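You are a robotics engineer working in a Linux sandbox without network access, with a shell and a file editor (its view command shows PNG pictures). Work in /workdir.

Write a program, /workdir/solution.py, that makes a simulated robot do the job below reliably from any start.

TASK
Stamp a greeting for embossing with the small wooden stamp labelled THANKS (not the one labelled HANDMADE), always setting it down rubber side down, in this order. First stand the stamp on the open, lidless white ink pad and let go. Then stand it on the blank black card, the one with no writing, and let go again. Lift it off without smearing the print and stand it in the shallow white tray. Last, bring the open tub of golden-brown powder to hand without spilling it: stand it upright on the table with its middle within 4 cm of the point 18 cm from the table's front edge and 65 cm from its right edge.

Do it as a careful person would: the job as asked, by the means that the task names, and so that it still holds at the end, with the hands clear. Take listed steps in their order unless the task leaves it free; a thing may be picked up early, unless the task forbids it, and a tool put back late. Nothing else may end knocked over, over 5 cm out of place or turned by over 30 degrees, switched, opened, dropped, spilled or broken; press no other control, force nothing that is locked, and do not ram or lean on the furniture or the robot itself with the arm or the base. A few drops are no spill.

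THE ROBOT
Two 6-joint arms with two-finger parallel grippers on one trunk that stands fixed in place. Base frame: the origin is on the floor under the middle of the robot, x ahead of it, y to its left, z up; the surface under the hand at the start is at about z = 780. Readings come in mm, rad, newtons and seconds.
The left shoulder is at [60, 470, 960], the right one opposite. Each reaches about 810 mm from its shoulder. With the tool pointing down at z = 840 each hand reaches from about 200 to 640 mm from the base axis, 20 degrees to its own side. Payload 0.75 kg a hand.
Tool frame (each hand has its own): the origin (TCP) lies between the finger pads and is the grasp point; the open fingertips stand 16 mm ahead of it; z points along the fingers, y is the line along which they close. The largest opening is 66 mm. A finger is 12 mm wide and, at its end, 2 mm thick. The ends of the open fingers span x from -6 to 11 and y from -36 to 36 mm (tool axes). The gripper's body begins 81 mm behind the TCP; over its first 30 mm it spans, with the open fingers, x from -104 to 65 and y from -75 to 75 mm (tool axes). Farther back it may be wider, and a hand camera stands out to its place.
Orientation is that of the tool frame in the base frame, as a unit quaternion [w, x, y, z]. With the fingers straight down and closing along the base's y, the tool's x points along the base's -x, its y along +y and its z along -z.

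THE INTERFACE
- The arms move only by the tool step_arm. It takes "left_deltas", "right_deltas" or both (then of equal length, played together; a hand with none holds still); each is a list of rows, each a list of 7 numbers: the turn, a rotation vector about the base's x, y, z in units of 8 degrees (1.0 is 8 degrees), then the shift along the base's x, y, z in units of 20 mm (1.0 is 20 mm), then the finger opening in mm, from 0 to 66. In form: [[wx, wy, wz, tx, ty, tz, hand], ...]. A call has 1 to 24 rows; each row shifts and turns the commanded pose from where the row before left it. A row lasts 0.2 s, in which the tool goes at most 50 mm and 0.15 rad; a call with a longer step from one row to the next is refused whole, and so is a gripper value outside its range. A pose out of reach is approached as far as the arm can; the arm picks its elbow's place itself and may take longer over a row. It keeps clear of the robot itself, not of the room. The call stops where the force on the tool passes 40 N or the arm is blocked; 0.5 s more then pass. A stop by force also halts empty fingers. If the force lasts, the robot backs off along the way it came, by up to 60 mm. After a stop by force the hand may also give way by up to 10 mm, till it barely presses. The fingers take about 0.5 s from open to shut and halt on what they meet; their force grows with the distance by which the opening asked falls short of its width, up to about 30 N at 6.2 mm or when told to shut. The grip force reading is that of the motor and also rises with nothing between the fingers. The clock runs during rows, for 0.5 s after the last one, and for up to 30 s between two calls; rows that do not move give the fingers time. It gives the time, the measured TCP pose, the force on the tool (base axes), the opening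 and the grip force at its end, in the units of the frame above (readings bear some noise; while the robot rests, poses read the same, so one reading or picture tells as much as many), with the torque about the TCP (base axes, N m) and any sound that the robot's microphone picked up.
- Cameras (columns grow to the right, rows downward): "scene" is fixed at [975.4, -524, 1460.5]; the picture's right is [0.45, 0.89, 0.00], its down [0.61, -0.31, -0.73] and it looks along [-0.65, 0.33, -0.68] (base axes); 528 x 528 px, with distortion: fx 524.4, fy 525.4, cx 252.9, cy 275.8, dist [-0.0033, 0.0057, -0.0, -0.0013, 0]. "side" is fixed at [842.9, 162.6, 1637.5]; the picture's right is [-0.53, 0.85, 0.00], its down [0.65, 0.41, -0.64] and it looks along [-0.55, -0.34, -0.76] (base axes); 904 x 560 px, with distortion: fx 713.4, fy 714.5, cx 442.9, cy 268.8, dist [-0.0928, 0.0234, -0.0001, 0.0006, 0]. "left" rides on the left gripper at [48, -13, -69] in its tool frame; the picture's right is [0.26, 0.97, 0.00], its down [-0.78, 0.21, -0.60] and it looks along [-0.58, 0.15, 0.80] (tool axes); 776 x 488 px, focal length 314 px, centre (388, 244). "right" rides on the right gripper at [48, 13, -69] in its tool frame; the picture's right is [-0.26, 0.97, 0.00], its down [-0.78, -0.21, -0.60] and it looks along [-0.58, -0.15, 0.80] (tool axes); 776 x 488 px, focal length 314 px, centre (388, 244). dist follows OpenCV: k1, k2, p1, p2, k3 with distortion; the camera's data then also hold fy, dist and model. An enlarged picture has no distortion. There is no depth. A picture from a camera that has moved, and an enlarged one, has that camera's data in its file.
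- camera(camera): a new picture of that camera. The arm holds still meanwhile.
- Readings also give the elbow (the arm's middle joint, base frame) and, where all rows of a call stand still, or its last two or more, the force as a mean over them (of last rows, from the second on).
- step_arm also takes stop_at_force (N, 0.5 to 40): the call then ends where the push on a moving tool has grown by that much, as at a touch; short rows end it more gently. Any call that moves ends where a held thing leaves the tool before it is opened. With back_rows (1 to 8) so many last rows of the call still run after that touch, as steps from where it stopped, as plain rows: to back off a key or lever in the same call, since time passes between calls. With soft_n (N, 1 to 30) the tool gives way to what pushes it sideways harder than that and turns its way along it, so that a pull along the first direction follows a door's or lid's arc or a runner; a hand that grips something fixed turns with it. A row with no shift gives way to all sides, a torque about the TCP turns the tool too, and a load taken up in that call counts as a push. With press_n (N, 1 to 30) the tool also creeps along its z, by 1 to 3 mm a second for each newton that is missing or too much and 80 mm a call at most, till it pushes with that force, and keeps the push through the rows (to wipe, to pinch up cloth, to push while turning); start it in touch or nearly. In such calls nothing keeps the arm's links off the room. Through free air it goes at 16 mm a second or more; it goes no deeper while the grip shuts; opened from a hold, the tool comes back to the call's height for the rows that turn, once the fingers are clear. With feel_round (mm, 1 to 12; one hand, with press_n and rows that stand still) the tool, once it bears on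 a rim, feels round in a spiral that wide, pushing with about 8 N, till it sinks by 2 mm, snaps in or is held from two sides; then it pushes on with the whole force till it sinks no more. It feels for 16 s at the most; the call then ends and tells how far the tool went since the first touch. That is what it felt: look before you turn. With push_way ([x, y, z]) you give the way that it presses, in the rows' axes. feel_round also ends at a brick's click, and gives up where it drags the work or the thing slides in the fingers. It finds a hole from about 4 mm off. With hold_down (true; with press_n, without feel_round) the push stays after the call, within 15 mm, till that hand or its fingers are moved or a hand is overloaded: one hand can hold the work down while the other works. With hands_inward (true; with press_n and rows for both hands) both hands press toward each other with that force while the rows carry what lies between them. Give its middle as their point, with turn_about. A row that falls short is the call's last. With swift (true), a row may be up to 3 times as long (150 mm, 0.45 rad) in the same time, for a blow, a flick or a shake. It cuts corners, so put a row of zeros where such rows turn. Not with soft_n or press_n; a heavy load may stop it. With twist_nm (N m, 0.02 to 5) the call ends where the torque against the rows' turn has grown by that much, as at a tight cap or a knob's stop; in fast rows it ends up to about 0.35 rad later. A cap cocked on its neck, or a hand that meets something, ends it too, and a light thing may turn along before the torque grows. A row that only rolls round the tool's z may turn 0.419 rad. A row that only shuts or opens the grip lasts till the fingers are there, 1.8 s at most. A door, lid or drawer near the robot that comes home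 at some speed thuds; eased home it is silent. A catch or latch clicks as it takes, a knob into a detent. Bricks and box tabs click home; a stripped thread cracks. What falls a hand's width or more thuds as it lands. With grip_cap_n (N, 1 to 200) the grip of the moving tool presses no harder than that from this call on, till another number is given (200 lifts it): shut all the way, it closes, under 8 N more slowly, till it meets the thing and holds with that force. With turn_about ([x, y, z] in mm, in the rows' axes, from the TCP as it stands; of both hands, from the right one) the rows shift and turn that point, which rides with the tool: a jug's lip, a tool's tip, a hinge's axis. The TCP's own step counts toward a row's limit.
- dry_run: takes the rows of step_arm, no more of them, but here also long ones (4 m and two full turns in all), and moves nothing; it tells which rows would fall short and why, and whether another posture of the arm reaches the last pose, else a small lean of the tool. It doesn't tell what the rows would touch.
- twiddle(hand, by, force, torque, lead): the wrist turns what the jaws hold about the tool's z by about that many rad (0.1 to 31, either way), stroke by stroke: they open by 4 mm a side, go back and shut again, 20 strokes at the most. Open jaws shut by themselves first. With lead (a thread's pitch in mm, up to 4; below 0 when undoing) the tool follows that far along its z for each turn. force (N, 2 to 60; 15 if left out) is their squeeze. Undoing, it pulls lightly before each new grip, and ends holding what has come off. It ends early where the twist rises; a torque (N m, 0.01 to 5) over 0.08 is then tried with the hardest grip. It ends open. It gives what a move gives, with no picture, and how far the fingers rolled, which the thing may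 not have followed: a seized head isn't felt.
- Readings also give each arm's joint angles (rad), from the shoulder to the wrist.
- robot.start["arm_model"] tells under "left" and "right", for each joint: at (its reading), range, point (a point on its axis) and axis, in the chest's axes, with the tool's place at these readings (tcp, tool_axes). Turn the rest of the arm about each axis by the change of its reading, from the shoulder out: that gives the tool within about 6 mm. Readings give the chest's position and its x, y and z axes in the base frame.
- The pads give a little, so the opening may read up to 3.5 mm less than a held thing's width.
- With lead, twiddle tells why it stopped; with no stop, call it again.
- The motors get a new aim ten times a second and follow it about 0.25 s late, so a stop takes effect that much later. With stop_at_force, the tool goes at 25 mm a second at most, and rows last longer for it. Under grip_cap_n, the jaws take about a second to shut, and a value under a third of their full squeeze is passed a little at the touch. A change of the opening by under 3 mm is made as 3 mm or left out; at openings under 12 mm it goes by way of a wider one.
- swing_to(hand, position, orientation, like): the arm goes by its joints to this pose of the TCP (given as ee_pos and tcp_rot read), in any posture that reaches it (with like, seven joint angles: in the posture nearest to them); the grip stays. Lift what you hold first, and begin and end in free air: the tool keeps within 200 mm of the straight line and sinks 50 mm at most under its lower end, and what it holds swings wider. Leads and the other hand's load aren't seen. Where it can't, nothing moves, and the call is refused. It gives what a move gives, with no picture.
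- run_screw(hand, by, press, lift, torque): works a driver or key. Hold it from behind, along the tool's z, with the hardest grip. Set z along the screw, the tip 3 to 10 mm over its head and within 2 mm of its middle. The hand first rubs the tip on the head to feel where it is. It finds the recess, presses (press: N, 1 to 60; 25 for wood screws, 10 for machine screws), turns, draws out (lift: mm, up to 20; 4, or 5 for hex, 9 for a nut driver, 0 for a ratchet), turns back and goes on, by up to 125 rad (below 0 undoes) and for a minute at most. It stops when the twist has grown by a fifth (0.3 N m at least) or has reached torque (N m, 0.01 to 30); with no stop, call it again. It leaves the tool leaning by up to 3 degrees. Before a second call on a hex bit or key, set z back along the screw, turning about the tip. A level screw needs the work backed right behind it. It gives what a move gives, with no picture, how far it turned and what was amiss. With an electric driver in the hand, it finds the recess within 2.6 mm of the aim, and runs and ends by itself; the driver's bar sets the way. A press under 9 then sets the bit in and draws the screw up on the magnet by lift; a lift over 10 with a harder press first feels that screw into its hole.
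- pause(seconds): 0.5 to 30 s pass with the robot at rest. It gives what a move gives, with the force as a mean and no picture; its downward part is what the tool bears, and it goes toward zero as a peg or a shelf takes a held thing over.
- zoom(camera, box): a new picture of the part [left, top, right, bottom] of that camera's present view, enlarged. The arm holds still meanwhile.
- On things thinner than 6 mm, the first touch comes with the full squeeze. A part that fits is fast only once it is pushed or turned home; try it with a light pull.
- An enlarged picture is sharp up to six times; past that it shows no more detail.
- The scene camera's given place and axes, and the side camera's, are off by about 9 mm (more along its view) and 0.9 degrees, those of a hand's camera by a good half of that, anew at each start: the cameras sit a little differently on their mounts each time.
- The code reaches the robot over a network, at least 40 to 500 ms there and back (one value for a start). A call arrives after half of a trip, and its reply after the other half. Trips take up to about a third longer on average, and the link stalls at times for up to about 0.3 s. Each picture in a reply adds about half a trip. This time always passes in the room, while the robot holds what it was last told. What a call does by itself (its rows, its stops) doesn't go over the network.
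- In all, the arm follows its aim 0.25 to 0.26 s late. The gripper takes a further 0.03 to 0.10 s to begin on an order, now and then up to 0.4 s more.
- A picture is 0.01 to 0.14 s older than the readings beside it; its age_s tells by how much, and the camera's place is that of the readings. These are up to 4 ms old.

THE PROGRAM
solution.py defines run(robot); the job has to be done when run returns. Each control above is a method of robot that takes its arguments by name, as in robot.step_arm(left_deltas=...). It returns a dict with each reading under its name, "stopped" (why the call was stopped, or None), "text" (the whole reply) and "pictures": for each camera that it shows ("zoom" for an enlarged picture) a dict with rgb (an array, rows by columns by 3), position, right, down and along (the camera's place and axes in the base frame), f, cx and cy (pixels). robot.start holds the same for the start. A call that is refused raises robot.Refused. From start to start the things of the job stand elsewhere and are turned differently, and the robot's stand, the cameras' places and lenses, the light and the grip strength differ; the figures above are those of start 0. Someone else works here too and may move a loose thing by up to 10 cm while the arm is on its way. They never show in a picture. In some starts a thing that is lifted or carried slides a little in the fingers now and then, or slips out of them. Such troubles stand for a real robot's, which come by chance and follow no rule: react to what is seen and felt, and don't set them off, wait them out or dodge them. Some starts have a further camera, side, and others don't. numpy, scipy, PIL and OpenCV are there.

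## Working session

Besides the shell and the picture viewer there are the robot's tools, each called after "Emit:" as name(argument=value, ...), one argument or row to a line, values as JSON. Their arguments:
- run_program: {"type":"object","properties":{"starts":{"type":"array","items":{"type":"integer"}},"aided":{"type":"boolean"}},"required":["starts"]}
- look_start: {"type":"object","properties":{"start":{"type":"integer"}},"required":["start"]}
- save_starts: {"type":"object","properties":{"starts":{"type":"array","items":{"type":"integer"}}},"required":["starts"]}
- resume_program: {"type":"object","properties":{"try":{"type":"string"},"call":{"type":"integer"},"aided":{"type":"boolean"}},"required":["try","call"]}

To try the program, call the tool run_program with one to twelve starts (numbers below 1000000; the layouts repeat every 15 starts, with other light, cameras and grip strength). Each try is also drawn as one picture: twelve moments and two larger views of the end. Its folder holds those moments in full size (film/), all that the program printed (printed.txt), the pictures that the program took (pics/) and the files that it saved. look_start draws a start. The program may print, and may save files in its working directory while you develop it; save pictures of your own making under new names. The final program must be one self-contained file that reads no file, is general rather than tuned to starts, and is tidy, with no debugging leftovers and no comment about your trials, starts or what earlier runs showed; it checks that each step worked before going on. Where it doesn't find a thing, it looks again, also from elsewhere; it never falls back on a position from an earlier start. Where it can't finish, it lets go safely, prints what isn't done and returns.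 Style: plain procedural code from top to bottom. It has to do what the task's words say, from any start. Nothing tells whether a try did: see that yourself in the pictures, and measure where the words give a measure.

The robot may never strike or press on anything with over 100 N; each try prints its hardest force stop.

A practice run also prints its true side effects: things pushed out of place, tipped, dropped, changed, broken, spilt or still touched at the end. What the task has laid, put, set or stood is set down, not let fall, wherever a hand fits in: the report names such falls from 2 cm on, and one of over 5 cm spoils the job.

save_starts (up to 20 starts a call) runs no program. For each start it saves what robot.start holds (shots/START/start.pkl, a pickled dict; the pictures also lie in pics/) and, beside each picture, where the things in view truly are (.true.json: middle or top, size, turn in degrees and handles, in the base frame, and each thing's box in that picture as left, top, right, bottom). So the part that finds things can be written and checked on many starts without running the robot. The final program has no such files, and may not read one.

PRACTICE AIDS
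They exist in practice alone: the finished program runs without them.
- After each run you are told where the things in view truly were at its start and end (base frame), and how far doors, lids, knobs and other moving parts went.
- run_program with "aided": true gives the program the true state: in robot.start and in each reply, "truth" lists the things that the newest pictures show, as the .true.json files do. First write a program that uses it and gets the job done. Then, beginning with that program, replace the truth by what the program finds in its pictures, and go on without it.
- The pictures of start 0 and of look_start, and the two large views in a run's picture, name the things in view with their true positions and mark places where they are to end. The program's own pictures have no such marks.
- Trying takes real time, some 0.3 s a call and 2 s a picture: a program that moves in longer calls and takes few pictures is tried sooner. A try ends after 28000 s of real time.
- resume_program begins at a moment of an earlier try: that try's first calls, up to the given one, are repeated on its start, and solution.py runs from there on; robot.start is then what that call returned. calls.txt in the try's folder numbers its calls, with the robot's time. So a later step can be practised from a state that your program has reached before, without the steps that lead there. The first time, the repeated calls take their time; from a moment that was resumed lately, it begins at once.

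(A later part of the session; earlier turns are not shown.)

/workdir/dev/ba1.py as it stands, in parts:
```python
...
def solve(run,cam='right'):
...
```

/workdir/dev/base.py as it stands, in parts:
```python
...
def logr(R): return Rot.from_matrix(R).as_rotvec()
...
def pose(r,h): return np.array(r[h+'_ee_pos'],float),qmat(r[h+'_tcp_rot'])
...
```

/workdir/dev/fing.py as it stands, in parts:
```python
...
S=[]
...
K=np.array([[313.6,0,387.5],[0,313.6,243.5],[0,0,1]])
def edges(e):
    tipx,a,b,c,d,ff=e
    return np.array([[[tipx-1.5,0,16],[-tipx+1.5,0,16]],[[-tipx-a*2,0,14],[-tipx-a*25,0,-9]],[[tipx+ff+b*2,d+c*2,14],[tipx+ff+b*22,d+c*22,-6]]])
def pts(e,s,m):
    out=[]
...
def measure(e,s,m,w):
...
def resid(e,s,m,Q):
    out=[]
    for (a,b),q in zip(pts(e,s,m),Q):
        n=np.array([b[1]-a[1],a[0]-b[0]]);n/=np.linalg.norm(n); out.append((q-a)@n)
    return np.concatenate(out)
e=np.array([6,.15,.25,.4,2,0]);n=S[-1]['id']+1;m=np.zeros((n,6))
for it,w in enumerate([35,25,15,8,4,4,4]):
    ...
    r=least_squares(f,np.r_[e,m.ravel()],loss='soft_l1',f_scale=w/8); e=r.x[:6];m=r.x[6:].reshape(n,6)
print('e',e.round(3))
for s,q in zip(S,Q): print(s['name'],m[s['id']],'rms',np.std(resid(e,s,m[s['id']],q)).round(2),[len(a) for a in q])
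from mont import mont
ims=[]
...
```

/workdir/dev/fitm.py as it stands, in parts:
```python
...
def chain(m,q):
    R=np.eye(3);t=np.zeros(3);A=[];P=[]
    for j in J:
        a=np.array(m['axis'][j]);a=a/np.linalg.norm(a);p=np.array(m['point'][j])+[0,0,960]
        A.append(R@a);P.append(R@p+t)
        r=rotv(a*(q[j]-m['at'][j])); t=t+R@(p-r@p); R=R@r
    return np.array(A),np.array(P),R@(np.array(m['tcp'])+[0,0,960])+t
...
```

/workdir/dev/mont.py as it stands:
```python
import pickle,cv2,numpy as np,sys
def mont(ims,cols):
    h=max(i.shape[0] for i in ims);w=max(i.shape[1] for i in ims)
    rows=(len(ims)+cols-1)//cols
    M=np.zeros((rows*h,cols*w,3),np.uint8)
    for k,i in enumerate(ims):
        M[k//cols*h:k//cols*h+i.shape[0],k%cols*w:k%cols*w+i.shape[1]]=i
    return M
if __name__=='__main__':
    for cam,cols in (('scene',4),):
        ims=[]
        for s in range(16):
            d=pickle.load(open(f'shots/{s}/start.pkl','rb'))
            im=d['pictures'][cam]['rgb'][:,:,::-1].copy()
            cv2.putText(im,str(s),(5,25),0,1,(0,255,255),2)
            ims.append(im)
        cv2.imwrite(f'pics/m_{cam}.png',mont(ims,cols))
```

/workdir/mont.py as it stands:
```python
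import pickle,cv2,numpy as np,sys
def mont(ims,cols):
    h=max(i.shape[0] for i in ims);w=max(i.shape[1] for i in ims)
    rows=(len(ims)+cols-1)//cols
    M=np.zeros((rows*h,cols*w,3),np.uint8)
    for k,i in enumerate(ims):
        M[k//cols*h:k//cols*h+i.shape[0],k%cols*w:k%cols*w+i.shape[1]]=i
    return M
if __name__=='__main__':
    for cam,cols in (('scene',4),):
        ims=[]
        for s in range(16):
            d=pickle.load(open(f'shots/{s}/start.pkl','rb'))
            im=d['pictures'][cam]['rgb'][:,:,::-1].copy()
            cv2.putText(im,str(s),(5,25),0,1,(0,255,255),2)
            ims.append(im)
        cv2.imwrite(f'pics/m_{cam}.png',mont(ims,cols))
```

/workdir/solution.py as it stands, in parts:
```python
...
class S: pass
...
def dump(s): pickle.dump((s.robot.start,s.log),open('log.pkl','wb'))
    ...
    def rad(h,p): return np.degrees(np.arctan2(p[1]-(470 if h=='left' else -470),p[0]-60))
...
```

View /workdir/pics/v.png

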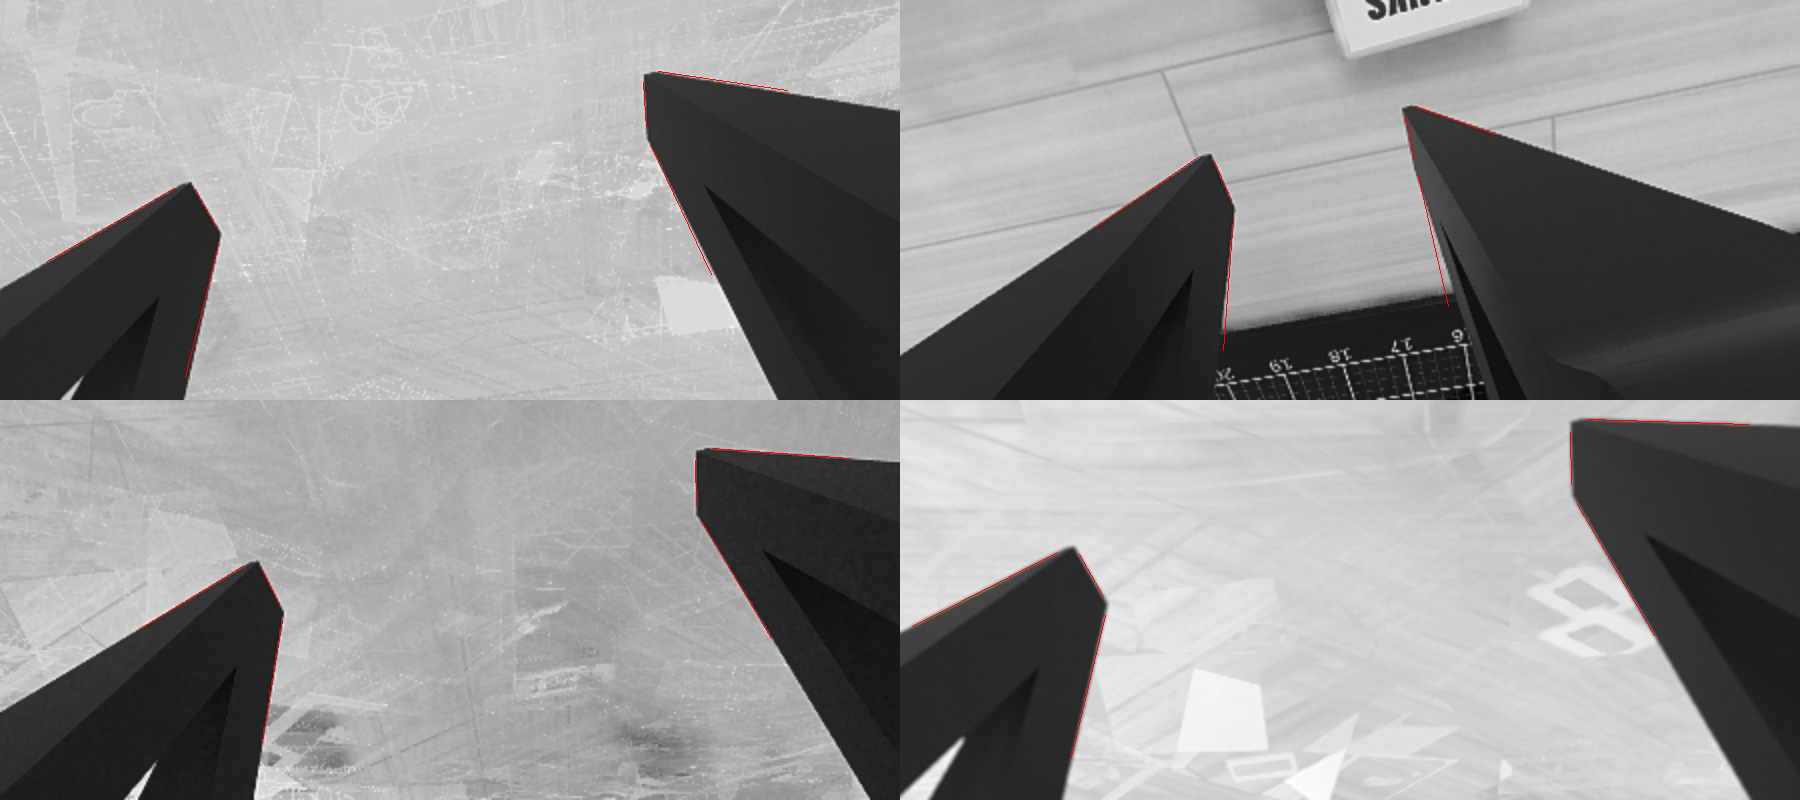

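```bash
cd /workdir; python3 - <<'E'
s=open('dev/fing.py').read()
a=s.index('def edges');b=s.index('def pts')
s=s[:a]+'''def edges(e):
    x1,x2,a,b,c,d,ff,toe,gb=e
    return np.array([[[x1-1.5,gb,16],[x2+1.5,gb,16]],[[x2-a*2,gb+toe*2,14],[x2-a*25,gb+toe*25,-9]],[[x1+ff+b*2,d+c*2,14],[x1+ff+b*22,d+c*22,-6]]])
'''+s[b:]
a=s.index('e=np.array([6,');b=s.index("print('e'")
s=s[:a]+'''e0=np.array([8,-2,.18,.23,.34,1.5,0,0.03,0]);e=e0.copy();n=S[-1]['id']+1;m=np.zeros((n,6));N=9
BA={0:(.39,2.66,6.78,.21,-.4,-.12),1:(.32,.73,7.8,.08,-.32,0),3:(-2.7,-2.6,9.4,-.2,0,0),5:(-8.8,-.2,2,0,-.28,0),7:(-6.1,-2.1,5.5,-.12,.12,0)}
for it,w in enumerate([35,25,15,8,4,4,4]):
    Q=[measure(e,s,m[s['id']],w) for s in S]
    f=lambda x:np.r_[np.concatenate([resid(x[:N],s,x[N:].reshape(n,6)[s['id']],q) for s,q in zip(S,Q)]),(x[N:].reshape(n,6)/[10,10,10,.3,.3,.3]).ravel()*.15,
      np.concatenate([(x[N:].reshape(n,6)[k,:2]-v[:2])*.15 for k,v in BA.items()]),(x[:N]-e0)*([3,3,30,30,30,3,3,30,3] if it<2 else [.01,.01,.1,.1,.1,.1,1,.1,.1])]
    r=least_squares(f,np.r_[e,m.ravel()],loss='soft_l1',f_scale=w/8); e=r.x[:N];m=r.x[N:].reshape(n,6)
print(edges(e).round(2).tolist())
'''+s[b:]
s=s.replace('from mont import mont','sys.exit()\nfrom mont import mont')
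open('dev/fing.py','w').write(s)
E
python3 dev/fing.py
```

```text
[ 47.87  12.44 -69.93] [[-0.2561, -0.7755, -0.5771], [0.9666, -0.206, -0.1522], [-0.0008, -0.5968, 0.8024]] [ 47.92  12.28 -69.67]
[[[7.12, -0.24, 16.0], [0.36, -0.24, 16.0]], [[-1.83, -0.06, 14.0], [-9.78, 2.05, -9.0]], [[9.03, 2.62, 14.0], [13.13, 11.11, -6.0]]]
e [ 8.62 -1.14  0.35  0.2   0.42  1.77  0.    0.09 -0.24]
start0right [ 0.08  2.64  8.19  0.2  -0.26 -0.05] rms 0.14 [12, 12, 12, 12, 12, 12]
grip 50 [ 0.08  2.64  8.19  0.2  -0.26 -0.05] rms 0.17 [12, 8, 12, 12, 8, 12]
grip 40 [ 0.08  2.64  8.19  0.2  -0.26 -0.05] rms 0.15 [12, 8, 12, 12, 8, 12]
grip 28 [ 0.08  2.64  8.19  0.2  -0.26 -0.05] rms 0.35 [12, 8, 12, 12, 9, 12]
start1right [ 0.9   0.1   8.33 -0.08 -0.34 -0.36] rms 0.08 [12, 12, 12, 12, 12, 12]
start1left [ 0.49 -6.02  1.57 -0.3   0.53  0.3 ] rms 0.12 [12, 12, 12, 12, 12, 12]
start2right [-2.92 -2.27 10.45 -0.12  0.02  0.18] rms 0.09 [12, 12, 12, 12, 12, 12]
start2left [-6.77 -2.25 10.76 -0.7  -0.37 -0.27] rms 0.08 [12, 12, 12, 12, 12, 12]
start3right [-8.51  0.21  3.37 -0.08 -0.38  0.24] rms 0.15 [12, 12, 12, 12, 12, 12]
start3left [ 0.66 -4.02 -1.19  0.34  0.03  0.15] rms 0.12 [12, 12, 12, 12, 12, 12]
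start8right [-6.17 -1.74  6.69 -0.11 -0.02  0.46] rms 0.1 [12, 12, 12, 12, 12, 12]
start8left [-5.38  0.1   9.46  0.13 -0.56  0.22] rms 0.1 [12, 12, 12, 12, 12, 12]
```

```bash
cd /workdir; cat > dev/lag.py <<'E'
from fitm import *
np.set_printoptions(suppress=True,linewidth=200,precision=1)
def jac(m,q,p):
    A,P,t=chain(m,q); return np.array([np.r_[np.cross(a,p-pp),a] for a,pp in zip(A,P)]).T
for run in ['runs/002_start0','runs/003_start1','runs/003_start2','runs/003_start3','runs/003_start8']:
    st,log=pickle.load(open(run+'/log.pkl','rb'))
    for h in('right','left'):
        qp=None;E=[];D=[];Q=[]
        for r in log:
            if h not in r['pictures']: continue
            q=np.array(r[h+'_joint angles']);p,R=pose(r,h);pc,Rc=r['cmd'][h]
            e=np.linalg.solve(jac(st['arm_model'][h],q,p),np.r_[p-pc,logr(R@Rc.T)])
            if qp is not None and np.abs(e).max()<.07: E.append(e*1000);D.append((q-qp)[J]*1000);Q.append(q[J])
            qp=q
        if not E: continue
        E=np.array(E);D=np.array(D)
        if run[-1]=='2' and h=='right':
            for e,d,q in zip(E,D,Q): print(e,d.round(),q)
        print(run[-6:],h,' | '.join('%5.1f %5.1f'%(np.median(E[D[:,k]>30,k]),np.median(E[D[:,k]<-30,k])) for k in range(6)))
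E
python3 dev/lag.py 2>/dev/null
```

```text
start0 right  -2.9   4.0 |  -8.8   8.3 |   8.2  24.6 |  -4.7  -2.9 |  -9.1   2.6 |  -2.2  -0.4
start1 right  -6.5   1.6 | -11.1  15.9 |  -0.3  17.4 |  -4.2   8.9 |  -6.1  -2.5 |   4.5  -4.3
start1 left -13.1  -8.2 | -18.5  17.9 |   2.7   5.6 |  30.0  38.9 |  16.9  21.8 | -31.8 -25.6
[  2.1  -6.7  10.8  -3.2 -10.   -4.6] [ -58.  220. -241.   96.  349.  286.] [0.1 0.2 1.5 0.1 1.8 0.3]
[-4.5 -5.5 11.3  8.   0.9  6. ] [ 449.  101.  -94.  -89.  -68. -288.] [0.6 0.3 1.4 0.  1.7 0. ]
[-5.5 -3.6 -4.6  8.2  3.7 -4.4] [ 183.    7.   92.   -2. -461.   -8.] [ 0.8  0.3  1.5  0.   1.2 -0. ]
[-1.7 -5.7  1.7  3.5 -3.9 -1.7] [  4. 115.  32.  -2. -59.   3.] [ 0.8  0.4  1.5  0.   1.2 -0. ]
[-5.1 -6.2 17.1  9.2 -1.4 -6.6] [  12.  176. -107.    2.  -56.   -3.] [ 0.8  0.6  1.4  0.   1.1 -0. ]
[ -3.8  21.2  20.1   6.8 -15.8  -6.1] [  0.   0. -21.   0.  40.  -2.] [ 0.8  0.6  1.4  0.   1.2 -0. ]
[ 1.8 -4.2  5.  -8.4 -4.  -1.4] [   5.    4.    9.  -14.  -42. 1051.] [ 0.8  0.6  1.4 -0.   1.1  1. ]
[ -5.1   0.8   9.2  12.6   2.7 -10.6] [   -5.     5.     2.    19.     9. -1925.] [ 0.8  0.6  1.4  0.   1.1 -0.9]
[ -8.8  37.6   1.6  29.7  -2.5 -34.2] [  -4. -171.  429.   18. -671.  846.] [ 0.8  0.4  1.9  0.   0.5 -0. ]
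[ -7.3  -4.6  25.6   9.6 -16.2 -13.9] [ 145.  148. -492.  -20.  311.   21.] [ 0.9  0.6  1.4  0.   0.8 -0. ]
[  1.1  -2.7  19.7  11.5 -15.9  -8.2] [-550.   23. -241.    2.  300.    5.] [ 0.4  0.6  1.1  0.   1.1 -0. ]
[ 2.5 -0.5  5.2  8.9 -5.  -8.7] [ -99.   68.   65.   -2. -220.   -1.] [ 0.3  0.7  1.2  0.   0.9 -0. ]
[ -5.6  40.5  -1.8  15.1  -2.1 -18.7] [   2. -312.  667.    6. -317.   -9.] [ 0.3  0.3  1.9  0.   0.5 -0. ]
[-10.5  -0.9  11.1  17.8  -0.5 -12.7] [  111.     8.  -140.     1.   541. -1040.] [ 0.4  0.4  1.7  0.   1.1 -1.1]
[ -0.3  -1.3  11.9  -4.7 -12.3   0.5] [   9.    2.   -2.  -20.  -11. 2103.] [ 0.4  0.4  1.7 -0.   1.1  1. ]
[-7.2 28.8 -0.5  8.  -2.7 -7.7] [  388.  -154.   353.    12.  -174. -1053.] [ 0.8  0.2  2.1  0.   0.9 -0. ]
[  2.7  27.2  11.1 -10.1  -5.7   8.1] [  10.  -41.  -16.  -18.   64. 1236.] [ 0.8  0.2  2.  -0.   1.   1.2]
[ 0.7 -9.6 15.1  7.2 -9.7 -1.7] [-1052.  -131.  -298.    16.   571. -1229.] [-0.2  0.   1.8  0.   1.5 -0. ]
[-1.  -3.8 12.1  8.  -1.  -9.7] [-470.   63.  -86.    2. -141.  -10.] [-0.7  0.1  1.7  0.   1.4 -0. ]
[  3.8  -8.7  28.5   2.3 -21.4  -8.1] [-201.  324. -462.   -9.  129.  527.] [-0.9  0.4  1.2  0.   1.5  0.5]
start2 right  -7.2   1.6 |  -5.6  28.8 |   0.6  15.1 |  -3.2   8.0 | -12.9  -2.3 |  -3.0  -7.7
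start2 left -10.5  -5.4 |  -7.1  29.8 | -12.9 -10.0 |  17.7  29.3 |  17.4  20.5 | -18.4  -9.6
start3 right  -0.5   0.9 | -12.3  12.2 |  10.6  21.5 |  -6.5  -6.1 |  -7.9  -7.1 |   5.0  -3.0
start3 left -11.8  -6.8 | -10.9  25.9 |  -1.9  -8.2 |  23.5  30.9 |  11.3  23.0 | -19.5  -9.3
start8 right  -7.7   1.3 | -11.4  13.5 |   6.6  15.7 |  -0.3   8.2 |  -6.1  -1.3 |   1.0  -4.9
start8 left -11.5  -8.6 |  -8.6  25.0 | -13.8 -12.9 |  25.7  32.4 |  15.2  22.3 | -23.4 -14.0
```

```bash
cd /workdir; df -h . | tail -1; mkdir -p src; cat > src/a_head.py <<'E'
"""Ink the THANKS stamp, print the black card, lay the stamp in the tray, fetch the powder.

The hand cameras first survey the table. Those pictures also calibrate the arms:
the fingertips fix each camera on its hand, and the wood grain, matched from
picture to picture, gives the offsets of the joints. Every grasp and every
setting down is then aimed from close by and checked afterwards.

Lengths are in mm and angles in rad. A pose is a pair (position, rotation matrix).
"""
from types import SimpleNamespace

import cv2
import numpy as np
from scipy.ndimage import map_coordinates
from scipy.optimize import least_squares, minimize

DEG = np.pi / 180
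UP = np.array([0.0, 0.0, 1.0])
TABLE_Z = 780.0
GOAL_FROM_FRONT, GOAL_FROM_RIGHT, GOAL_RADIUS = 180.0, 650.0, 40.0

# The gripper: full opening, and the middle of the fingers' end edge in tool axes.
WIDE_OPEN = 66.0
TIP = np.array([3.7, 0.0, 14.9])
# Outline edges of a finger (end, back, front); y counts outward from half the opening.
FINGER_EDGES = np.array([[[7.12, -0.24, 14.9], [0.36, -0.24, 14.9]],
                         [[-1.83, -0.06, 12.9], [-9.78, 2.05, -10.1]],
                         [[9.03, 2.62, 12.9], [13.13, 11.11, -7.1]]])
FINGER_HULL = np.array([[10, -1.5, 16.5], [-3, -1.5, 16.5], [10, 3, 16.5], [-3, 3, 16.5],
                        [19, 1, -22], [-17, 1, -22], [19, 22, -22], [-17, 22, -22],
                        [31, 1, -50], [-28, 3, -50], [31, 45, -50], [-28, 45, -50]], float)

# The arms: dead travel of each joint's friction, and how far the wrist may be sent.
JOINT_PLAY = np.array([7.0, 26.0, 13.0, 8.0, 8.0, 6.0]) / 1000
MAX_REACH = 582.0
PARK = {"left": (330.0, 420.0, 1020.0), "right": (330.0, -480.0, 1020.0)}
# Viewpoints of the survey: x, y, z, heading and outward tilt (degrees).
SURVEY = {"right": [(380, -420, 1040, 0, -20), (390, -620, 1030, -45, -10), (350, -790, 1000, -85, -8),
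                    (400, -600, 910, -70, 0), (400, -430, 890, 30, 10), (520, -380, 1020, 10, 0),
                    (420, -230, 1030, 10, -15), (400, -130, 1000, 70, 0), (380, -100, 900, 50, 20),
                    (400, -230, 890, -20, 0)],
          "left": [(420, 350, 1040, 0, -15), (400, 180, 1010, -20, -15), (400, 100, 1000, -80, 0),
                   (390, -30, 910, -55, 25), (340, 40, 900, -20, 5), (420, 200, 900, -60, 0)]}

E
cat > src/b_geom.py <<'E'

# ---------------------------------------------------------------- geometry

def turn(vector):
    return cv2.Rodrigues(np.asarray(vector, float))[0]


def turn_vector(rotation):
    angle = np.arccos(np.clip((np.trace(rotation) - 1) / 2, -1, 1))
    skew = (rotation - rotation.T)[[2, 0, 1], [1, 2, 0]] / 2
    return skew / max(np.sinc(angle / np.pi), 1e-9)


def about_z(angle):
    c, s = np.cos(angle), np.sin(angle)
    return np.array([[c, -s, 0], [s, c, 0], [0, 0, 1.0]])


def about_y(angle):
    c, s = np.cos(angle), np.sin(angle)
    return np.array([[c, 0, s], [0, 1.0, 0], [-s, 0, c]])


def wrap(angle, period=2 * np.pi):
    return (angle + period / 2) % period - period / 2


def compose(a, b):
    return a[0] + a[1] @ b[0], a[1] @ b[1]


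def inverse(pose):
    return -pose[1].T @ pose[0], pose[1].T


def raised(pose, height):
    return pose[0] + height * UP, pose[1]


def hand_rotation(heading, tilt=0.0):
    """Fingers down, closing across the heading, their tips swung out along it by tilt."""
    return about_z(heading) @ about_y(np.pi - tilt)


def heading_of(rotation):
    return np.arctan2(-rotation[0, 1], rotation[1, 1])


def lean_of(rotation):
    return np.arccos(np.clip(rotation[2, 2], -1, 1))


def box_points(size, z_range):
    return np.array([[x * size[0] / 2, y * size[1] / 2, z] for x in (-1, 1) for y in (-1, 1) for z in z_range])


def outline_distance(x, y, size, corner=0.0):
    """Signed distance from a rounded rectangle about the origin; below zero inside."""
    dx, dy = np.abs(x) - size[0] / 2 + corner, np.abs(y) - size[1] / 2 + corner
    return np.hypot(np.maximum(dx, 0), np.maximum(dy, 0)) + np.minimum(np.maximum(dx, dy), 0) - corner


def ramp(value, zero_at, one_at):
    return np.clip((value - zero_at) / (one_at - zero_at), 0, 1)


# ---------------------------------------------------------------- the arms

def forward(arm, q):
    upper = about_z(q[0]) @ about_y(q[1])
    fore = upper @ about_y(q[2])
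    tool = fore @ about_z(q[3]) @ about_y(q[4]) @ about_z(q[5])
    return arm.shoulder + np.c_[upper[:, 2], fore[:, 2], tool[:, 2]] @ arm.links, tool


def joints(arm, pose):
    """Waist, shoulder, elbow and the three wrist angles for a pose, with the elbow up."""
    upper, fore, hand = arm.links
    wrist = pose[0] - hand * pose[1][:, 2] - arm.shoulder
    bend = np.arccos(np.clip((wrist @ wrist - upper ** 2 - fore ** 2) / (2 * upper * fore), -1, 1))
    waist = np.arctan2(wrist[1], wrist[0])
    lean = np.arctan2(np.hypot(*wrist[:2]), wrist[2]) - np.arctan2(fore * np.sin(bend), upper + fore * np.cos(bend))
    rest = (about_z(waist) @ about_y(lean + bend)).T @ pose[1]
    return np.array([waist, lean, bend, np.arctan2(rest[1, 2], rest[0, 2]), lean_of(rest),
                     np.arctan2(rest[2, 1], -rest[2, 0])])


def true_pose(arm, q):
    position, rotation = forward(arm, q + arm.offsets[:6])
    return position + arm.offsets[6:], rotation


def joints_for(arm, pose):
    return joints(arm, (pose[0] - arm.offsets[6:], pose[1])) - arm.offsets[:6]


def read_pose(reply, side):
    w, *axis = reply[side + "_tcp_rot"]
    length = np.linalg.norm(axis)
    return np.array(reply[side + "_ee_pos"], float), turn(np.array(axis) / length * 2 * np.arctan2(length, w))


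def camera_pose(picture):
    u, _, v = np.linalg.svd(np.c_[picture["right"], picture["down"], picture["along"]])
    return np.array(picture["position"], float), u @ v


def new_arm(robot, side):
    start, model = robot.start, robot.start["arm_model"][side]
    chain = np.array([model["point"][1], model["point"][3], model["point"][5], model["tcp"]])
    pose = read_pose(start, side)
    mount = compose(inverse(pose), camera_pose(start["pictures"][side]))
    arm = SimpleNamespace(robot=robot, side=side, shoulder=chain[0] + start["chest position"],
                          links=np.linalg.norm(np.diff(chain, axis=0), axis=1), offsets=np.zeros(9),
                          given_mount=mount, mount=mount, wood=None, load=None, grip=WIDE_OPEN,
                          width=start[side + "_gripper_width"], lag=np.array([-JOINT_PLAY, JOINT_PLAY]) / 2)
    arm.q = joints(arm, pose)
    arm.aim = arm.q.copy()
    return arm


def hand_pose(arm):
    return true_pose(arm, arm.q)


def strain(arm, pose):
    """How awkward a pose is for the arm; infinite where it should not be sent."""
    wrist = pose[0] - arm.links[2] * pose[1][:, 2] - arm.shoulder - arm.offsets[6:]
    reach = np.linalg.norm(wrist)
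    q = np.abs(joints_for(arm, pose))
    heading = abs(heading_of(pose[1]))
    if not 230 < reach < MAX_REACH or q[3] > 1.5 or not 0.3 < q[4] < 2.05 or q[5] > 2.7 or heading > 125 * DEG:
        return np.inf
    return 3 * ramp(reach, 545, MAX_REACH) ** 2 + 2 * ramp(q[4], 0.6, 0.3) + 2 * ramp(heading, 80 * DEG, 125 * DEG)


def send(arm, aims):
    """Play the joint aims as one row each. False if the robot stopped on the way."""
    rows, last = [], forward(arm, arm.aim)
    for aim in aims:
        pose = forward(arm, aim)
        shift, spin = pose[0] - last[0], turn_vector(pose[1] @ last[1].T)
        parts = int(max(np.linalg.norm(shift) / 48, np.linalg.norm(spin) / 0.145)) + 1
        rows += [[*(spin / parts / (8 * DEG)).tolist(), *(shift / parts / 20).tolist(), float(arm.grip)]] * parts
        last = pose
    for first in range(0, len(rows), 24):
        reply = arm.robot.step_arm(**{arm.side + "_deltas": rows[first:first + 24]})
        arm.q = joints(arm, read_pose(reply, arm.side))
        arm.width = reply[arm.side + "_gripper_width"]
        if reply["stopped"]:
            arm.aim = arm.q - arm.lag.mean(axis=0)
            return False
    arm.aim = aims[-1]
    return True


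def follow(arm, path, learn=True):
    """Lead the joints along a path, each aimed ahead by the lag that its friction causes."""
    aims, aim, anchor, way = [], arm.aim, arm.q, np.zeros(6)
    for q in path:
        moving = np.abs(q - anchor) > 0.0006
        way = np.where(moving, np.sign(q - anchor), way)
        anchor = np.where(moving, q, anchor)
        aim = np.where(way == 0, aim, q - np.where(way > 0, *arm.lag))
        aims.append(aim)
    far = np.abs(path[-1] - arm.q) > 0.05
    if not send(arm, aims + [aim]):
        return False
    if learn:
        miss = np.clip(arm.q - path[-1], -0.015, 0.015)
        for row, sign in enumerate((1, -1)):
            arm.lag[row] += miss * np.where(way == sign, 0.9, 0.7 * far * (way != 0))
        play = np.clip(arm.lag[1] - arm.lag[0], 0.2 * JOINT_PLAY, 2 * JOINT_PLAY)
        arm.lag = np.where(way < 0, [arm.lag[1] - play, arm.lag[1]], [arm.lag[0], arm.lag[0] + play])
    return True


def between(arm, start, end, share):
    """A pose on the way: the wrist goes straight as seen from above and the hand turns past 'ahead'."""
    swing = heading_of(end[1]) - heading_of(start[1])
    rest = turn_vector(about_z(-swing) @ end[1] @ start[1].T)
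    rotation = about_z(share * swing) @ turn(share * rest) @ start[1]
    bulge = arm.links[2] * (rotation[:, 2] - (1 - share) * start[1][:, 2] - share * end[1][:, 2])
    return (1 - share) * start[0] + share * end[0] + bulge * [1, 1, 0], rotation


def gap(start, end):
    """Distance and angle between two poses."""
    swing = heading_of(end[1]) - heading_of(start[1])
    rest = turn_vector(about_z(-swing) @ end[1] @ start[1].T)
    return np.linalg.norm(end[0] - start[0]), np.hypot(swing, np.linalg.norm(rest))


def glide(arm, pose, pace=30.0):
    """One move to a pose, at pace mm a row. False if the robot stopped."""
    start = hand_pose(arm)
    distance, angle = gap(start, pose)
    count = int(max(distance, angle * 270) / pace) + 1
    return follow(arm, [joints_for(arm, between(arm, start, pose, (k + 1) / count)) for k in range(count)])


def settle(arm, pose, within=1.0, pace=10.0, tries=6):
    """Go to a pose and correct until the hand is there. False if it stays clearly off."""
    for attempt in range(tries):
        distance, angle = gap(hand_pose(arm), pose)
        if distance < within and angle < within * 0.6 * DEG:
            return True
        if (attempt > 2 and distance > within + 8) or not glide(arm, pose, pace):
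            return False
    return gap(hand_pose(arm), pose)[0] < within + 2


def nod(arm, height):
    """Raise or lower the hand by the shoulder alone, so that nothing is dragged; gives the height made."""
    start = hand_pose(arm)[0]
    angle = -height / np.hypot(*(start - arm.shoulder)[:2])
    count = int(abs(height) / 4) + 1
    follow(arm, [arm.q + [0, angle * (k + 1) / count, 0, 0, 0, 0] for k in range(count)], learn=False)
    return hand_pose(arm)[0][2] - start[2]


def set_grip(arm, opening, rows=3):
    arm.grip = opening
    send(arm, [arm.aim] * rows)


def travel(arm, pose, over=TABLE_Z + 100):
    """Take the empty hand to a pose, no lower than 'over' while it goes sideways."""
    for _ in range(3):
        here = hand_pose(arm)
        distance, angle = gap((here[0] * [1, 1, 0], here[1]), (pose[0] * [1, 1, 0], pose[1]))
        stops = [pose]
        if distance > 25 or angle > 15 * DEG:
            stops = ([raised(here, over - here[0][2])] * int(here[0][2] < over - 10)
                     + [raised(pose, over - pose[0][2])] * int(pose[0][2] < over - 10) + stops)
        if all(glide(arm, stop) for stop in stops):
            return True
    return False


def park(arm):
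    pose = np.array(PARK[arm.side]), hand_rotation(0)
    if gap(hand_pose(arm), pose)[0] > 40:
        travel(arm, pose)

E
cat > src/c_cam.py <<'E'

# ---------------------------------------------------------------- pictures and calibration

def snap(arm, box=None):
    """A view from the hand's camera, enlarged if a box is given."""
    if box is None:
        picture = arm.robot.camera(camera=arm.side)["pictures"][arm.side]
    else:
        picture = arm.robot.zoom(camera=arm.side, box=box)["pictures"]["zoom"]
    lens = np.array([[picture["f"], 0, picture["cx"] - 0.5], [0, picture["f"], picture["cy"] - 0.5], [0, 0, 1]])
    arm.q = joints(arm, compose(camera_pose(picture), inverse(arm.given_mount)))
    return SimpleNamespace(arm=arm, rgb=np.asarray(picture["rgb"], np.uint8), lens=lens, q=arm.q,
                           width=arm.width, load=arm.load)


def eye(view):
    return compose(true_pose(view.arm, view.q), view.arm.mount)


def project(lens, camera, points):
    local = (points - camera[0]) @ camera[1]
    return (local / np.maximum(local[..., 2:], 1.0)) @ lens[:2].T


def onto_level(lens, camera, pixels, z):
    rays = np.c_[pixels, np.ones(len(pixels))] @ np.linalg.inv(lens).T @ camera[1].T
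    return camera[0] + rays * ((z - camera[0][2]) / np.minimum(rays[:, 2:], -1e-3))


def zoom_on(arm, point, radius):
    """An enlarged view that reaches so far about a point."""
    picture = arm.robot.start["pictures"][arm.side]
    rows, columns = picture["rgb"].shape[:2]
    camera = compose(hand_pose(arm), arm.mount)
    x, y, depth = (point - camera[0]) @ camera[1]
    scale = picture["f"] / max(depth, 1.0)
    half = np.array([columns / rows, 1]) * np.clip(radius * scale, rows / 10, rows / 2 - 1)
    middle = np.clip([picture["cx"] + x * scale, picture["cy"] + y * scale], half, [columns, rows] - half)
    return snap(arm, [int(v) for v in (*(middle - half), *(middle + half))])


def free_part(view):
    """1 where a picture shows the room, 0 where the fingers or their load are in the way."""
    free = np.ones(view.rgb.shape[:2], np.float32)
    hulls = [(FINGER_HULL + [0, view.width / 2, 0]) * [1, sign, 1] for sign in (-1, 1)]
    for hull in hulls + ([] if view.load is None else [view.load]):
        corners = project(view.lens, view.arm.mount, hull).clip(-20000, 20000)
        cv2.fillConvexPoly(free, cv2.convexHull(corners.round().astype(np.int32)), 0)
    return free


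def flatten(view, image, corner, step, shape, slant=3.0):
    """An image of the view laid flat at the corner's height (columns along x, rows along y), and where it holds."""
    position, rotation = eye(view)
    warp = view.lens @ rotation.T @ np.c_[[step, 0, 0], [0, step, 0], corner - position]
    flags = cv2.INTER_LINEAR | cv2.WARP_INVERSE_MAP
    flat = cv2.warpPerspective(image, warp, shape[::-1], flags=flags)
    seen = cv2.warpPerspective(free_part(view), warp, shape[::-1], flags=flags) > 0.99
    rows, columns = np.ogrid[:shape[0], :shape[1]]
    away = np.hypot(corner[0] + columns * step - position[0], corner[1] + rows * step - position[1])
    ahead = warp[2, 0] * columns + warp[2, 1] * rows + warp[2, 2] > 0
    return flat, seen & ahead & (away < slant * (position[2] - corner[2]))


def wood_colour(views):
    """The colour that most of the table shows in these views."""
    samples = []
    for view in views:
        flat, seen = flatten(view, view.rgb, np.array([300.0, -900.0, TABLE_Z]), 6.0, (240, 34), slant=1.5)
        samples.append(flat[seen].astype(float))
    samples = np.concatenate(samples)
    samples = samples[samples[:, 0] > 1.1 * samples[:, 2] + 3]
    return np.median(samples[samples[:, 0] > 0.6 * np.percentile(samples[:, 0], 80)], axis=0)


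def tones(view):
    """Lightness, warmth and redness of each pixel as against the table's wood, on a log scale."""
    tone = np.log((cv2.GaussianBlur(view.rgb.astype(np.float32), (0, 0), 1.0) + 8) / (view.arm.wood + 8))
    tone = tone.astype(np.float32)
    return tone[..., 1], tone[..., 0] - tone[..., 2], tone[..., 0] - tone[..., 1]


def calibrate_mount(arm, views):
    """Fix the camera on its hand from the outline of the fingers. False if they are not made out."""
    backdrop = np.sort([view.rgb[..., 0] for view in views], axis=0)[-2].astype(float)
    lens = views[0].lens
    edges = np.array([(FINGER_EDGES + [0, views[0].width / 2, 0]) * [1, sign, 1] for sign in (-1, 1)])

    def mount(x):
        return arm.given_mount[0] + x[:3], turn(x[3:]) @ arm.given_mount[1]

    def outline(x):
        ends = project(lens, mount(x), edges)
        normals = (ends[:, :, 1] - ends[:, :, 0])[..., ::-1] * [1, -1]
        outward = np.sum(normals * (ends.mean(axis=2) - ends.mean(axis=(1, 2))[:, None]), axis=2, keepdims=True)
        normals *= np.sign(outward) / np.linalg.norm(normals, axis=2, keepdims=True)
        shares = np.linspace(0, 1, 12)[:, None]
        points = ends[:, :, :1] * (1 - shares) + ends[:, :, 1:] * shares
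        return points.reshape(-1, 2), np.repeat(normals.reshape(-1, 2), 12, axis=0)

    def misfit(x, found, good):
        points, normals = outline(x)
        return np.r_[np.sum((found - points) * normals, axis=1)[good], x[:3] / 50, x[3:] / (1.0 * DEG)]

    x = np.zeros(6)
    for span in (55, 35, 20, 10, 5, 4):
        points, normals = outline(x)
        steps = np.arange(span, -span, -0.25)
        line = points[:, None] + steps[:, None] * normals[:, None]
        values = map_coordinates(backdrop, [line[..., 1], line[..., 0]], order=1, mode="nearest")
        light, dark = np.median(values[:, :6], axis=1), np.percentile(values, 15, axis=1)
        first = np.argmax(values < (light + dark)[:, None] / 2, axis=1)
        good = (first > 0) & (light > 1.6 * dark + 10)
        before, after = np.take_along_axis(values, np.c_[first - 1, first], axis=1).T
        depth = steps[first] + 0.25 * ((light + dark) / 2 - after) / np.maximum(before - after, 1e-3)
        found = points + depth[:, None] * normals
        x = least_squares(misfit, x, args=(found, good), loss="soft_l1", f_scale=span / 8, x_scale="jac").x
    if np.sum(np.abs(misfit(x, found, good)[:-6]) < 1.0) < 50:
        return False
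    arm.mount = mount(x)
    return True


def grain_features(view):
    """Distinct spots of the table's wood: their pixels, rough places and descriptors."""
    position = eye(view)[0]
    step = np.clip((position[2] - TABLE_Z) / 300, 0.8, 1.1)
    corner, shape = np.array([170.0, position[1] - 380, TABLE_Z]), (int(760 / step), int(480 / step))
    light, warm, _ = tones(view)
    flat, seen = flatten(view, np.dstack([light, warm]), corner, step, shape, slant=1.7)
    light, warm = flat[..., 0], flat[..., 1]
    weight = (seen & (light > -0.6) & (np.abs(cv2.GaussianBlur(warm, (0, 0), 3)) < 0.13)).astype(np.float32)
    mean = cv2.GaussianBlur(light * weight, (0, 0), 7) / (cv2.GaussianBlur(weight, (0, 0), 7) + 1e-6)
    grain = (light - mean) * weight
    grain /= np.sqrt(cv2.GaussianBlur(grain ** 2, (0, 0), 10) + 0.008 ** 2)
    grey = np.clip(128 + 45 * grain, 0, 255).astype(np.uint8)
    sift = cv2.SIFT_create(nfeatures=2500, contrastThreshold=0.01, edgeThreshold=20)
    spots = sift.detect(grey, cv2.erode(weight, np.ones((9, 9))).astype(np.uint8))
    spots = [cv2.KeyPoint(*spot.pt, spot.size, 0, 0, spot.octave) for spot in {s.pt: s for s in spots}.values()]
    if len(spots) < 30:
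        return None
    spots, descriptors = sift.compute(grey, spots)
    places = corner + np.c_[[spot.pt for spot in spots], np.zeros(len(spots))] * step
    return project(view.lens, eye(view), places), places[:, :2].astype(np.float32), descriptors


def match_grain(a, b, radius):
    """The pixels of spots that two views share, or None."""
    unlike = (a[2] ** 2).sum(axis=1)[:, None] + (b[2] ** 2).sum(axis=1) - 2 * a[2] @ b[2].T
    apart = np.maximum(np.abs(a[1][:, :1] - b[1][:, 0]), np.abs(a[1][:, 1:] - b[1][:, 1]))
    unlike[apart > radius] = np.inf
    best, second = np.partition(unlike, 1, axis=1)[:, :2].T
    mine = np.flatnonzero((best < 0.6 * second) & np.isfinite(second))
    theirs = unlike[mine].argmin(axis=1)
    if len(mine) < 12:
        return None
    agree = cv2.findHomography(a[1][mine], b[1][theirs], cv2.RANSAC, 2.0)[1]
    if agree is None or agree.sum() < 12:
        return None
    keep = np.flatnonzero(agree)
    keep = keep[::len(keep) // 60 + 1]
    return a[0][mine[keep]], b[0][theirs[keep]]


def calibrate_joints(arms, views, radius):
    """Fit the joints' offsets so that all views agree on the table top; gives the mismatch that is left."""
    features = [grain_features(view) for view in views]
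    pairs = []
    for i, a in enumerate(features):
        for j, b in enumerate(features[:i]):
            if a and b and np.linalg.norm(a[1].mean(axis=0) - b[1].mean(axis=0)) < 380:
                shared = match_grain(a, b, radius)
                pairs += [(i, j, *shared)] if shared else []
    if any(sum(views[i].arm is arm for i, *_ in pairs) < 3 for arm in arms):
        return np.inf
    spread = np.tile([0.7 * DEG, 0.7 * DEG, 0.7 * DEG, 3 * DEG, 3 * DEG, 3 * DEG, 4, 4, 4], len(arms))

    def mismatch(x):
        for arm, offsets in zip(arms, (x * spread).reshape(len(arms), -1)):
            arm.offsets = offsets
        cameras = [eye(view) for view in views]
        return np.concatenate([(onto_level(views[i].lens, cameras[i], mine, TABLE_Z)
                                - onto_level(views[j].lens, cameras[j], theirs, TABLE_Z))[:, :2].ravel()
                               for i, j, mine, theirs in pairs])

    x = np.concatenate([arm.offsets for arm in arms]) / spread
    for scale in (8.0, 2.0, 0.7):
        x = least_squares(lambda x: np.r_[mismatch(x), np.repeat(x / 4, 30)], x, loss="cauchy", f_scale=scale,
                          max_nfev=12).x
    return np.median(np.abs(mismatch(x)))


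def survey(arms):
    """Look over the table with both hands and calibrate them; gives the views, or None."""
    views = []
    for attempt in range(2):
        for arm in arms:
            for other in arms:
                if other is not arm:
                    park(other)
            for x, y, z, heading, tilt in SURVEY[arm.side]:
                place = np.array([x - 20 * attempt, y + 25 * attempt, z - 10 * attempt], float)
                travel(arm, (place, hand_rotation((heading + 10 * attempt) * DEG, tilt * DEG)))
                views.append(snap(arm))
        fixed = []
        for arm in arms:
            own = [view for view in views if view.arm is arm]
            fixed.append(calibrate_mount(arm, own))
            arm.wood = wood_colour(own)
        calibrate_joints(arms, views, 70)
        if all(fixed) and calibrate_joints(arms, views, 15) < 1.5:
            return views
    return None

E
cat > dev/wrap.py <<'E'

# ---- development wrapper
import pickle as _pk, time as _tm, sys as _sys, traceback as _tb
_LOG=[]; _DBG=open('dbg.txt','w')
def dbg(*a):
    np.set_printoptions(suppress=True,precision=2,linewidth=200)
    print('[%d t=%.0f]'%(len(_LOG),_T[0]),*[round(float(x),3) if isinstance(x,(float,np.floating)) else x for x in a],file=_DBG,flush=True)
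_T=[0.]; _TRUTH={}
class _Proxy:
    def __init__(s,r): s._r=r; s.start=r.start; s.Refused=r.Refused
    def __getattr__(s,n):
        f=getattr(s._r,n)
        def g(**k):
            r=f(**k); _T[0]=r.get('time',_T[0])
            for t in r.get('truth') or []: _TRUTH[t['name']]=t
            q={a:b for a,b in r.items() if a not in('pictures',)}
            q['pictures']={c:{a:b for a,b in p.items() if a!='rgb'} for c,p in (r.get('pictures') or {}).items()}
            _LOG.append((n,k,q))
            if r.get('stopped'): dbg('STOPPED',r['stopped'])
            if 'sound' in r.get('text','') or 'hear' in r.get('text',''): dbg('SOUND',[l for l in r['text'].split('\n') if 'sound' in l or 'hear' in l])
            return r
        return g
_run=run
def run(robot):
    t0=_tm.time()
    for t in robot.start.get('truth') or []: _TRUTH[t['name']]=t
    try: _run(_Proxy(robot))
    finally:
        st=dict(robot.start); st['pictures']={c:{a:b for a,b in p.items() if a!='rgb'} for c,p in st['pictures'].items()}
        _pk.dump((st,_LOG),open('rec.pkl','wb')); dbg('real time',_tm.time()-t0,'cpu',_tm.process_time())
E
cat > dev/t1.py <<'E'
def run(robot):
    arms=[new_arm(robot,'right'),new_arm(robot,'left')]
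    g0=glide
    def glide2(arm,pose,pace=30.):
        r=g0(arm,pose,pace); h=hand_pose(arm); dbg('glide',arm.side,pose[0],'err',h[0]-pose[0],turn_vector(h[1]@pose[1].T)/DEG,'play',(arm.lag[1]-arm.lag[0])*1000); return r
    globals()['glide']=glide2
    v=survey(arms)
    for a in arms: dbg(a.side,a.offsets[:6]/DEG,a.offsets[6:],a.mount[0]-a.given_mount[0])
    park(arms[1])
    for p,y,t in (([400,-350,880],10,0),([450,-100,860],30,10),([300,-250,860],-50,0)):
        pose=np.array(p,float),hand_rotation(y*DEG,t*DEG)
        travel(arms[0],pose); dbg('settle',settle(arms[0],raised(pose,-20),0.6,tries=8)); dbg('nod',nod(arms[0],-3),nod(arms[0],-2),nod(arms[0],-2),nod(arms[0],8))
E
cat src/a_head.py src/b_geom.py src/c_cam.py dev/t1.py dev/wrap.py > solution.py
```

```text
/dev/vda        252G  2.0G   80G   3% /
```

Emit:
run_program(
  starts=[4],
  aided=true,
)

```text
start 4: the program ran to its end; ended at 122 s after 70 calls; force stops 0; side effects: none; picture: runs/005_start4/film.png
truly, at the start (base frame, mm): thanks wood stamp middle [489.0, -222.0, 793.0], turned -13.0 degrees; clear ink pad middle [340.0, -116.0, 787.0], turned 66.0 degrees; blank black card middle [450.0, -70.0, 780.0], its own corners [[415.0, -31.0, 780.0], [419.0, -113.0, 780.0], [485.0, -109.0, 780.0], [481.0, -27.0, 780.0]], 100% lying open; powder catch tray middle [465.0, 160.0, 791.0], turned 68.0 degrees; champagne powder tub middle [689.0, -335.0, 807.0], turned 151.0 degrees; table front strip top [425.0, -200.0, 780.0], turned -90.0 degrees; right clip middle [643.0, -309.0, 816.0], turned to 96.0 degrees (shut 0.0, open 95.0); thank you stamp middle [650.0, 69.0, 788.0], turned -90.0 degrees; left clip middle [733.0, -360.0, 822.0], turned to 62.0 degrees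 (shut 0.0, open 95.0); powder spoon middle [600.0, -585.0, 787.0], turned 82.0 degrees; love stamp middle [668.0, 77.0, 788.0], turned -90.0 degrees; big dandelion stamp middle [679.0, 19.0, 788.0], turned -90.0 degrees; second dandelion stamp middle [680.0, 38.0, 788.0], turned -90.0 degrees; clear stamp sheet middle [708.0, 67.0, 786.0], turned -66.0 degrees; wish stamp middle [726.0, 101.0, 788.0], turned -90.0 degrees; blank cream card middle [615.0, 300.0, 780.0], its own corners [[585.0, 347.0, 780.0], [579.0, 257.0, 780.0], [645.0, 253.0, 780.0], [651.0, 343.0, 780.0]], 100% lying open
truly, at the end (base frame, mm): thanks wood stamp middle [489.0, -222.0, 793.0], turned -13.0 degrees; clear ink pad middle [340.0, -116.0, 787.0], turned 66.0 degrees; blank black card middle [450.0, -70.0, 780.0], its own corners [[415.0, -31.0, 780.0], [419.0, -113.0, 780.0], [485.0, -109.0, 780.0], [481.0, -27.0, 780.0]], 100% lying open; powder catch tray middle [465.0, 160.0, 791.0], turned 68.0 degrees; champagne powder tub middle [689.0, -335.0, 807.0], turned 151.0 degrees; table front strip top [425.0, -200.0, 780.0], turned -90.0 degrees; right clip middle [643.0, -309.0, 816.0], turned to 96.0 degrees (shut 0.0, open 95.0); kraft gift tag middle [610.0, 415.0, 780.0], its own corners [[585.0, 441.0, 780.0], [590.0, 371.0, 780.0], [636.0, 375.0, 780.0], [631.0, 445.0, 780.0]], 100% lying open; white gift tag middle [610.0, 525.0, 780.0], its own corners [[590.0, 555.0, 780.0], [583.0, 485.0, 780.0], [629.0, 481.0, 780.0], [635.0, 551.0, 780.0]], 100% lying open; blank cream card middle [615.0, 300.0, 780.0], its own corners [[585.0, 347.0, 780.0], [579.0, 257.0, 780.0], [645.0, 253.0, 780.0], [651.0, 343.0, 780.0]], 100% lying open; powder spoon middle [600.0, -585.0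, 787.0], turned 82.0 degrees; left clip middle [733.0, -360.0, 822.0], turned to 62.0 degrees (shut 0.0, open 95.0)
truly, parts that move: right clip turns from 0 (shut) to 95 (open) degrees: 96 at the start, 96 to 96 on the way, 96 at the end; left clip turns from 0 (shut) to 95 (open) degrees: 62 at the start, 62 to 62 on the way, 62 at the end; heat tool switch slides from 0 (shut) to 8 (open) mm: 0 at the start, 0 to 0 on the way, 0 at the end
```

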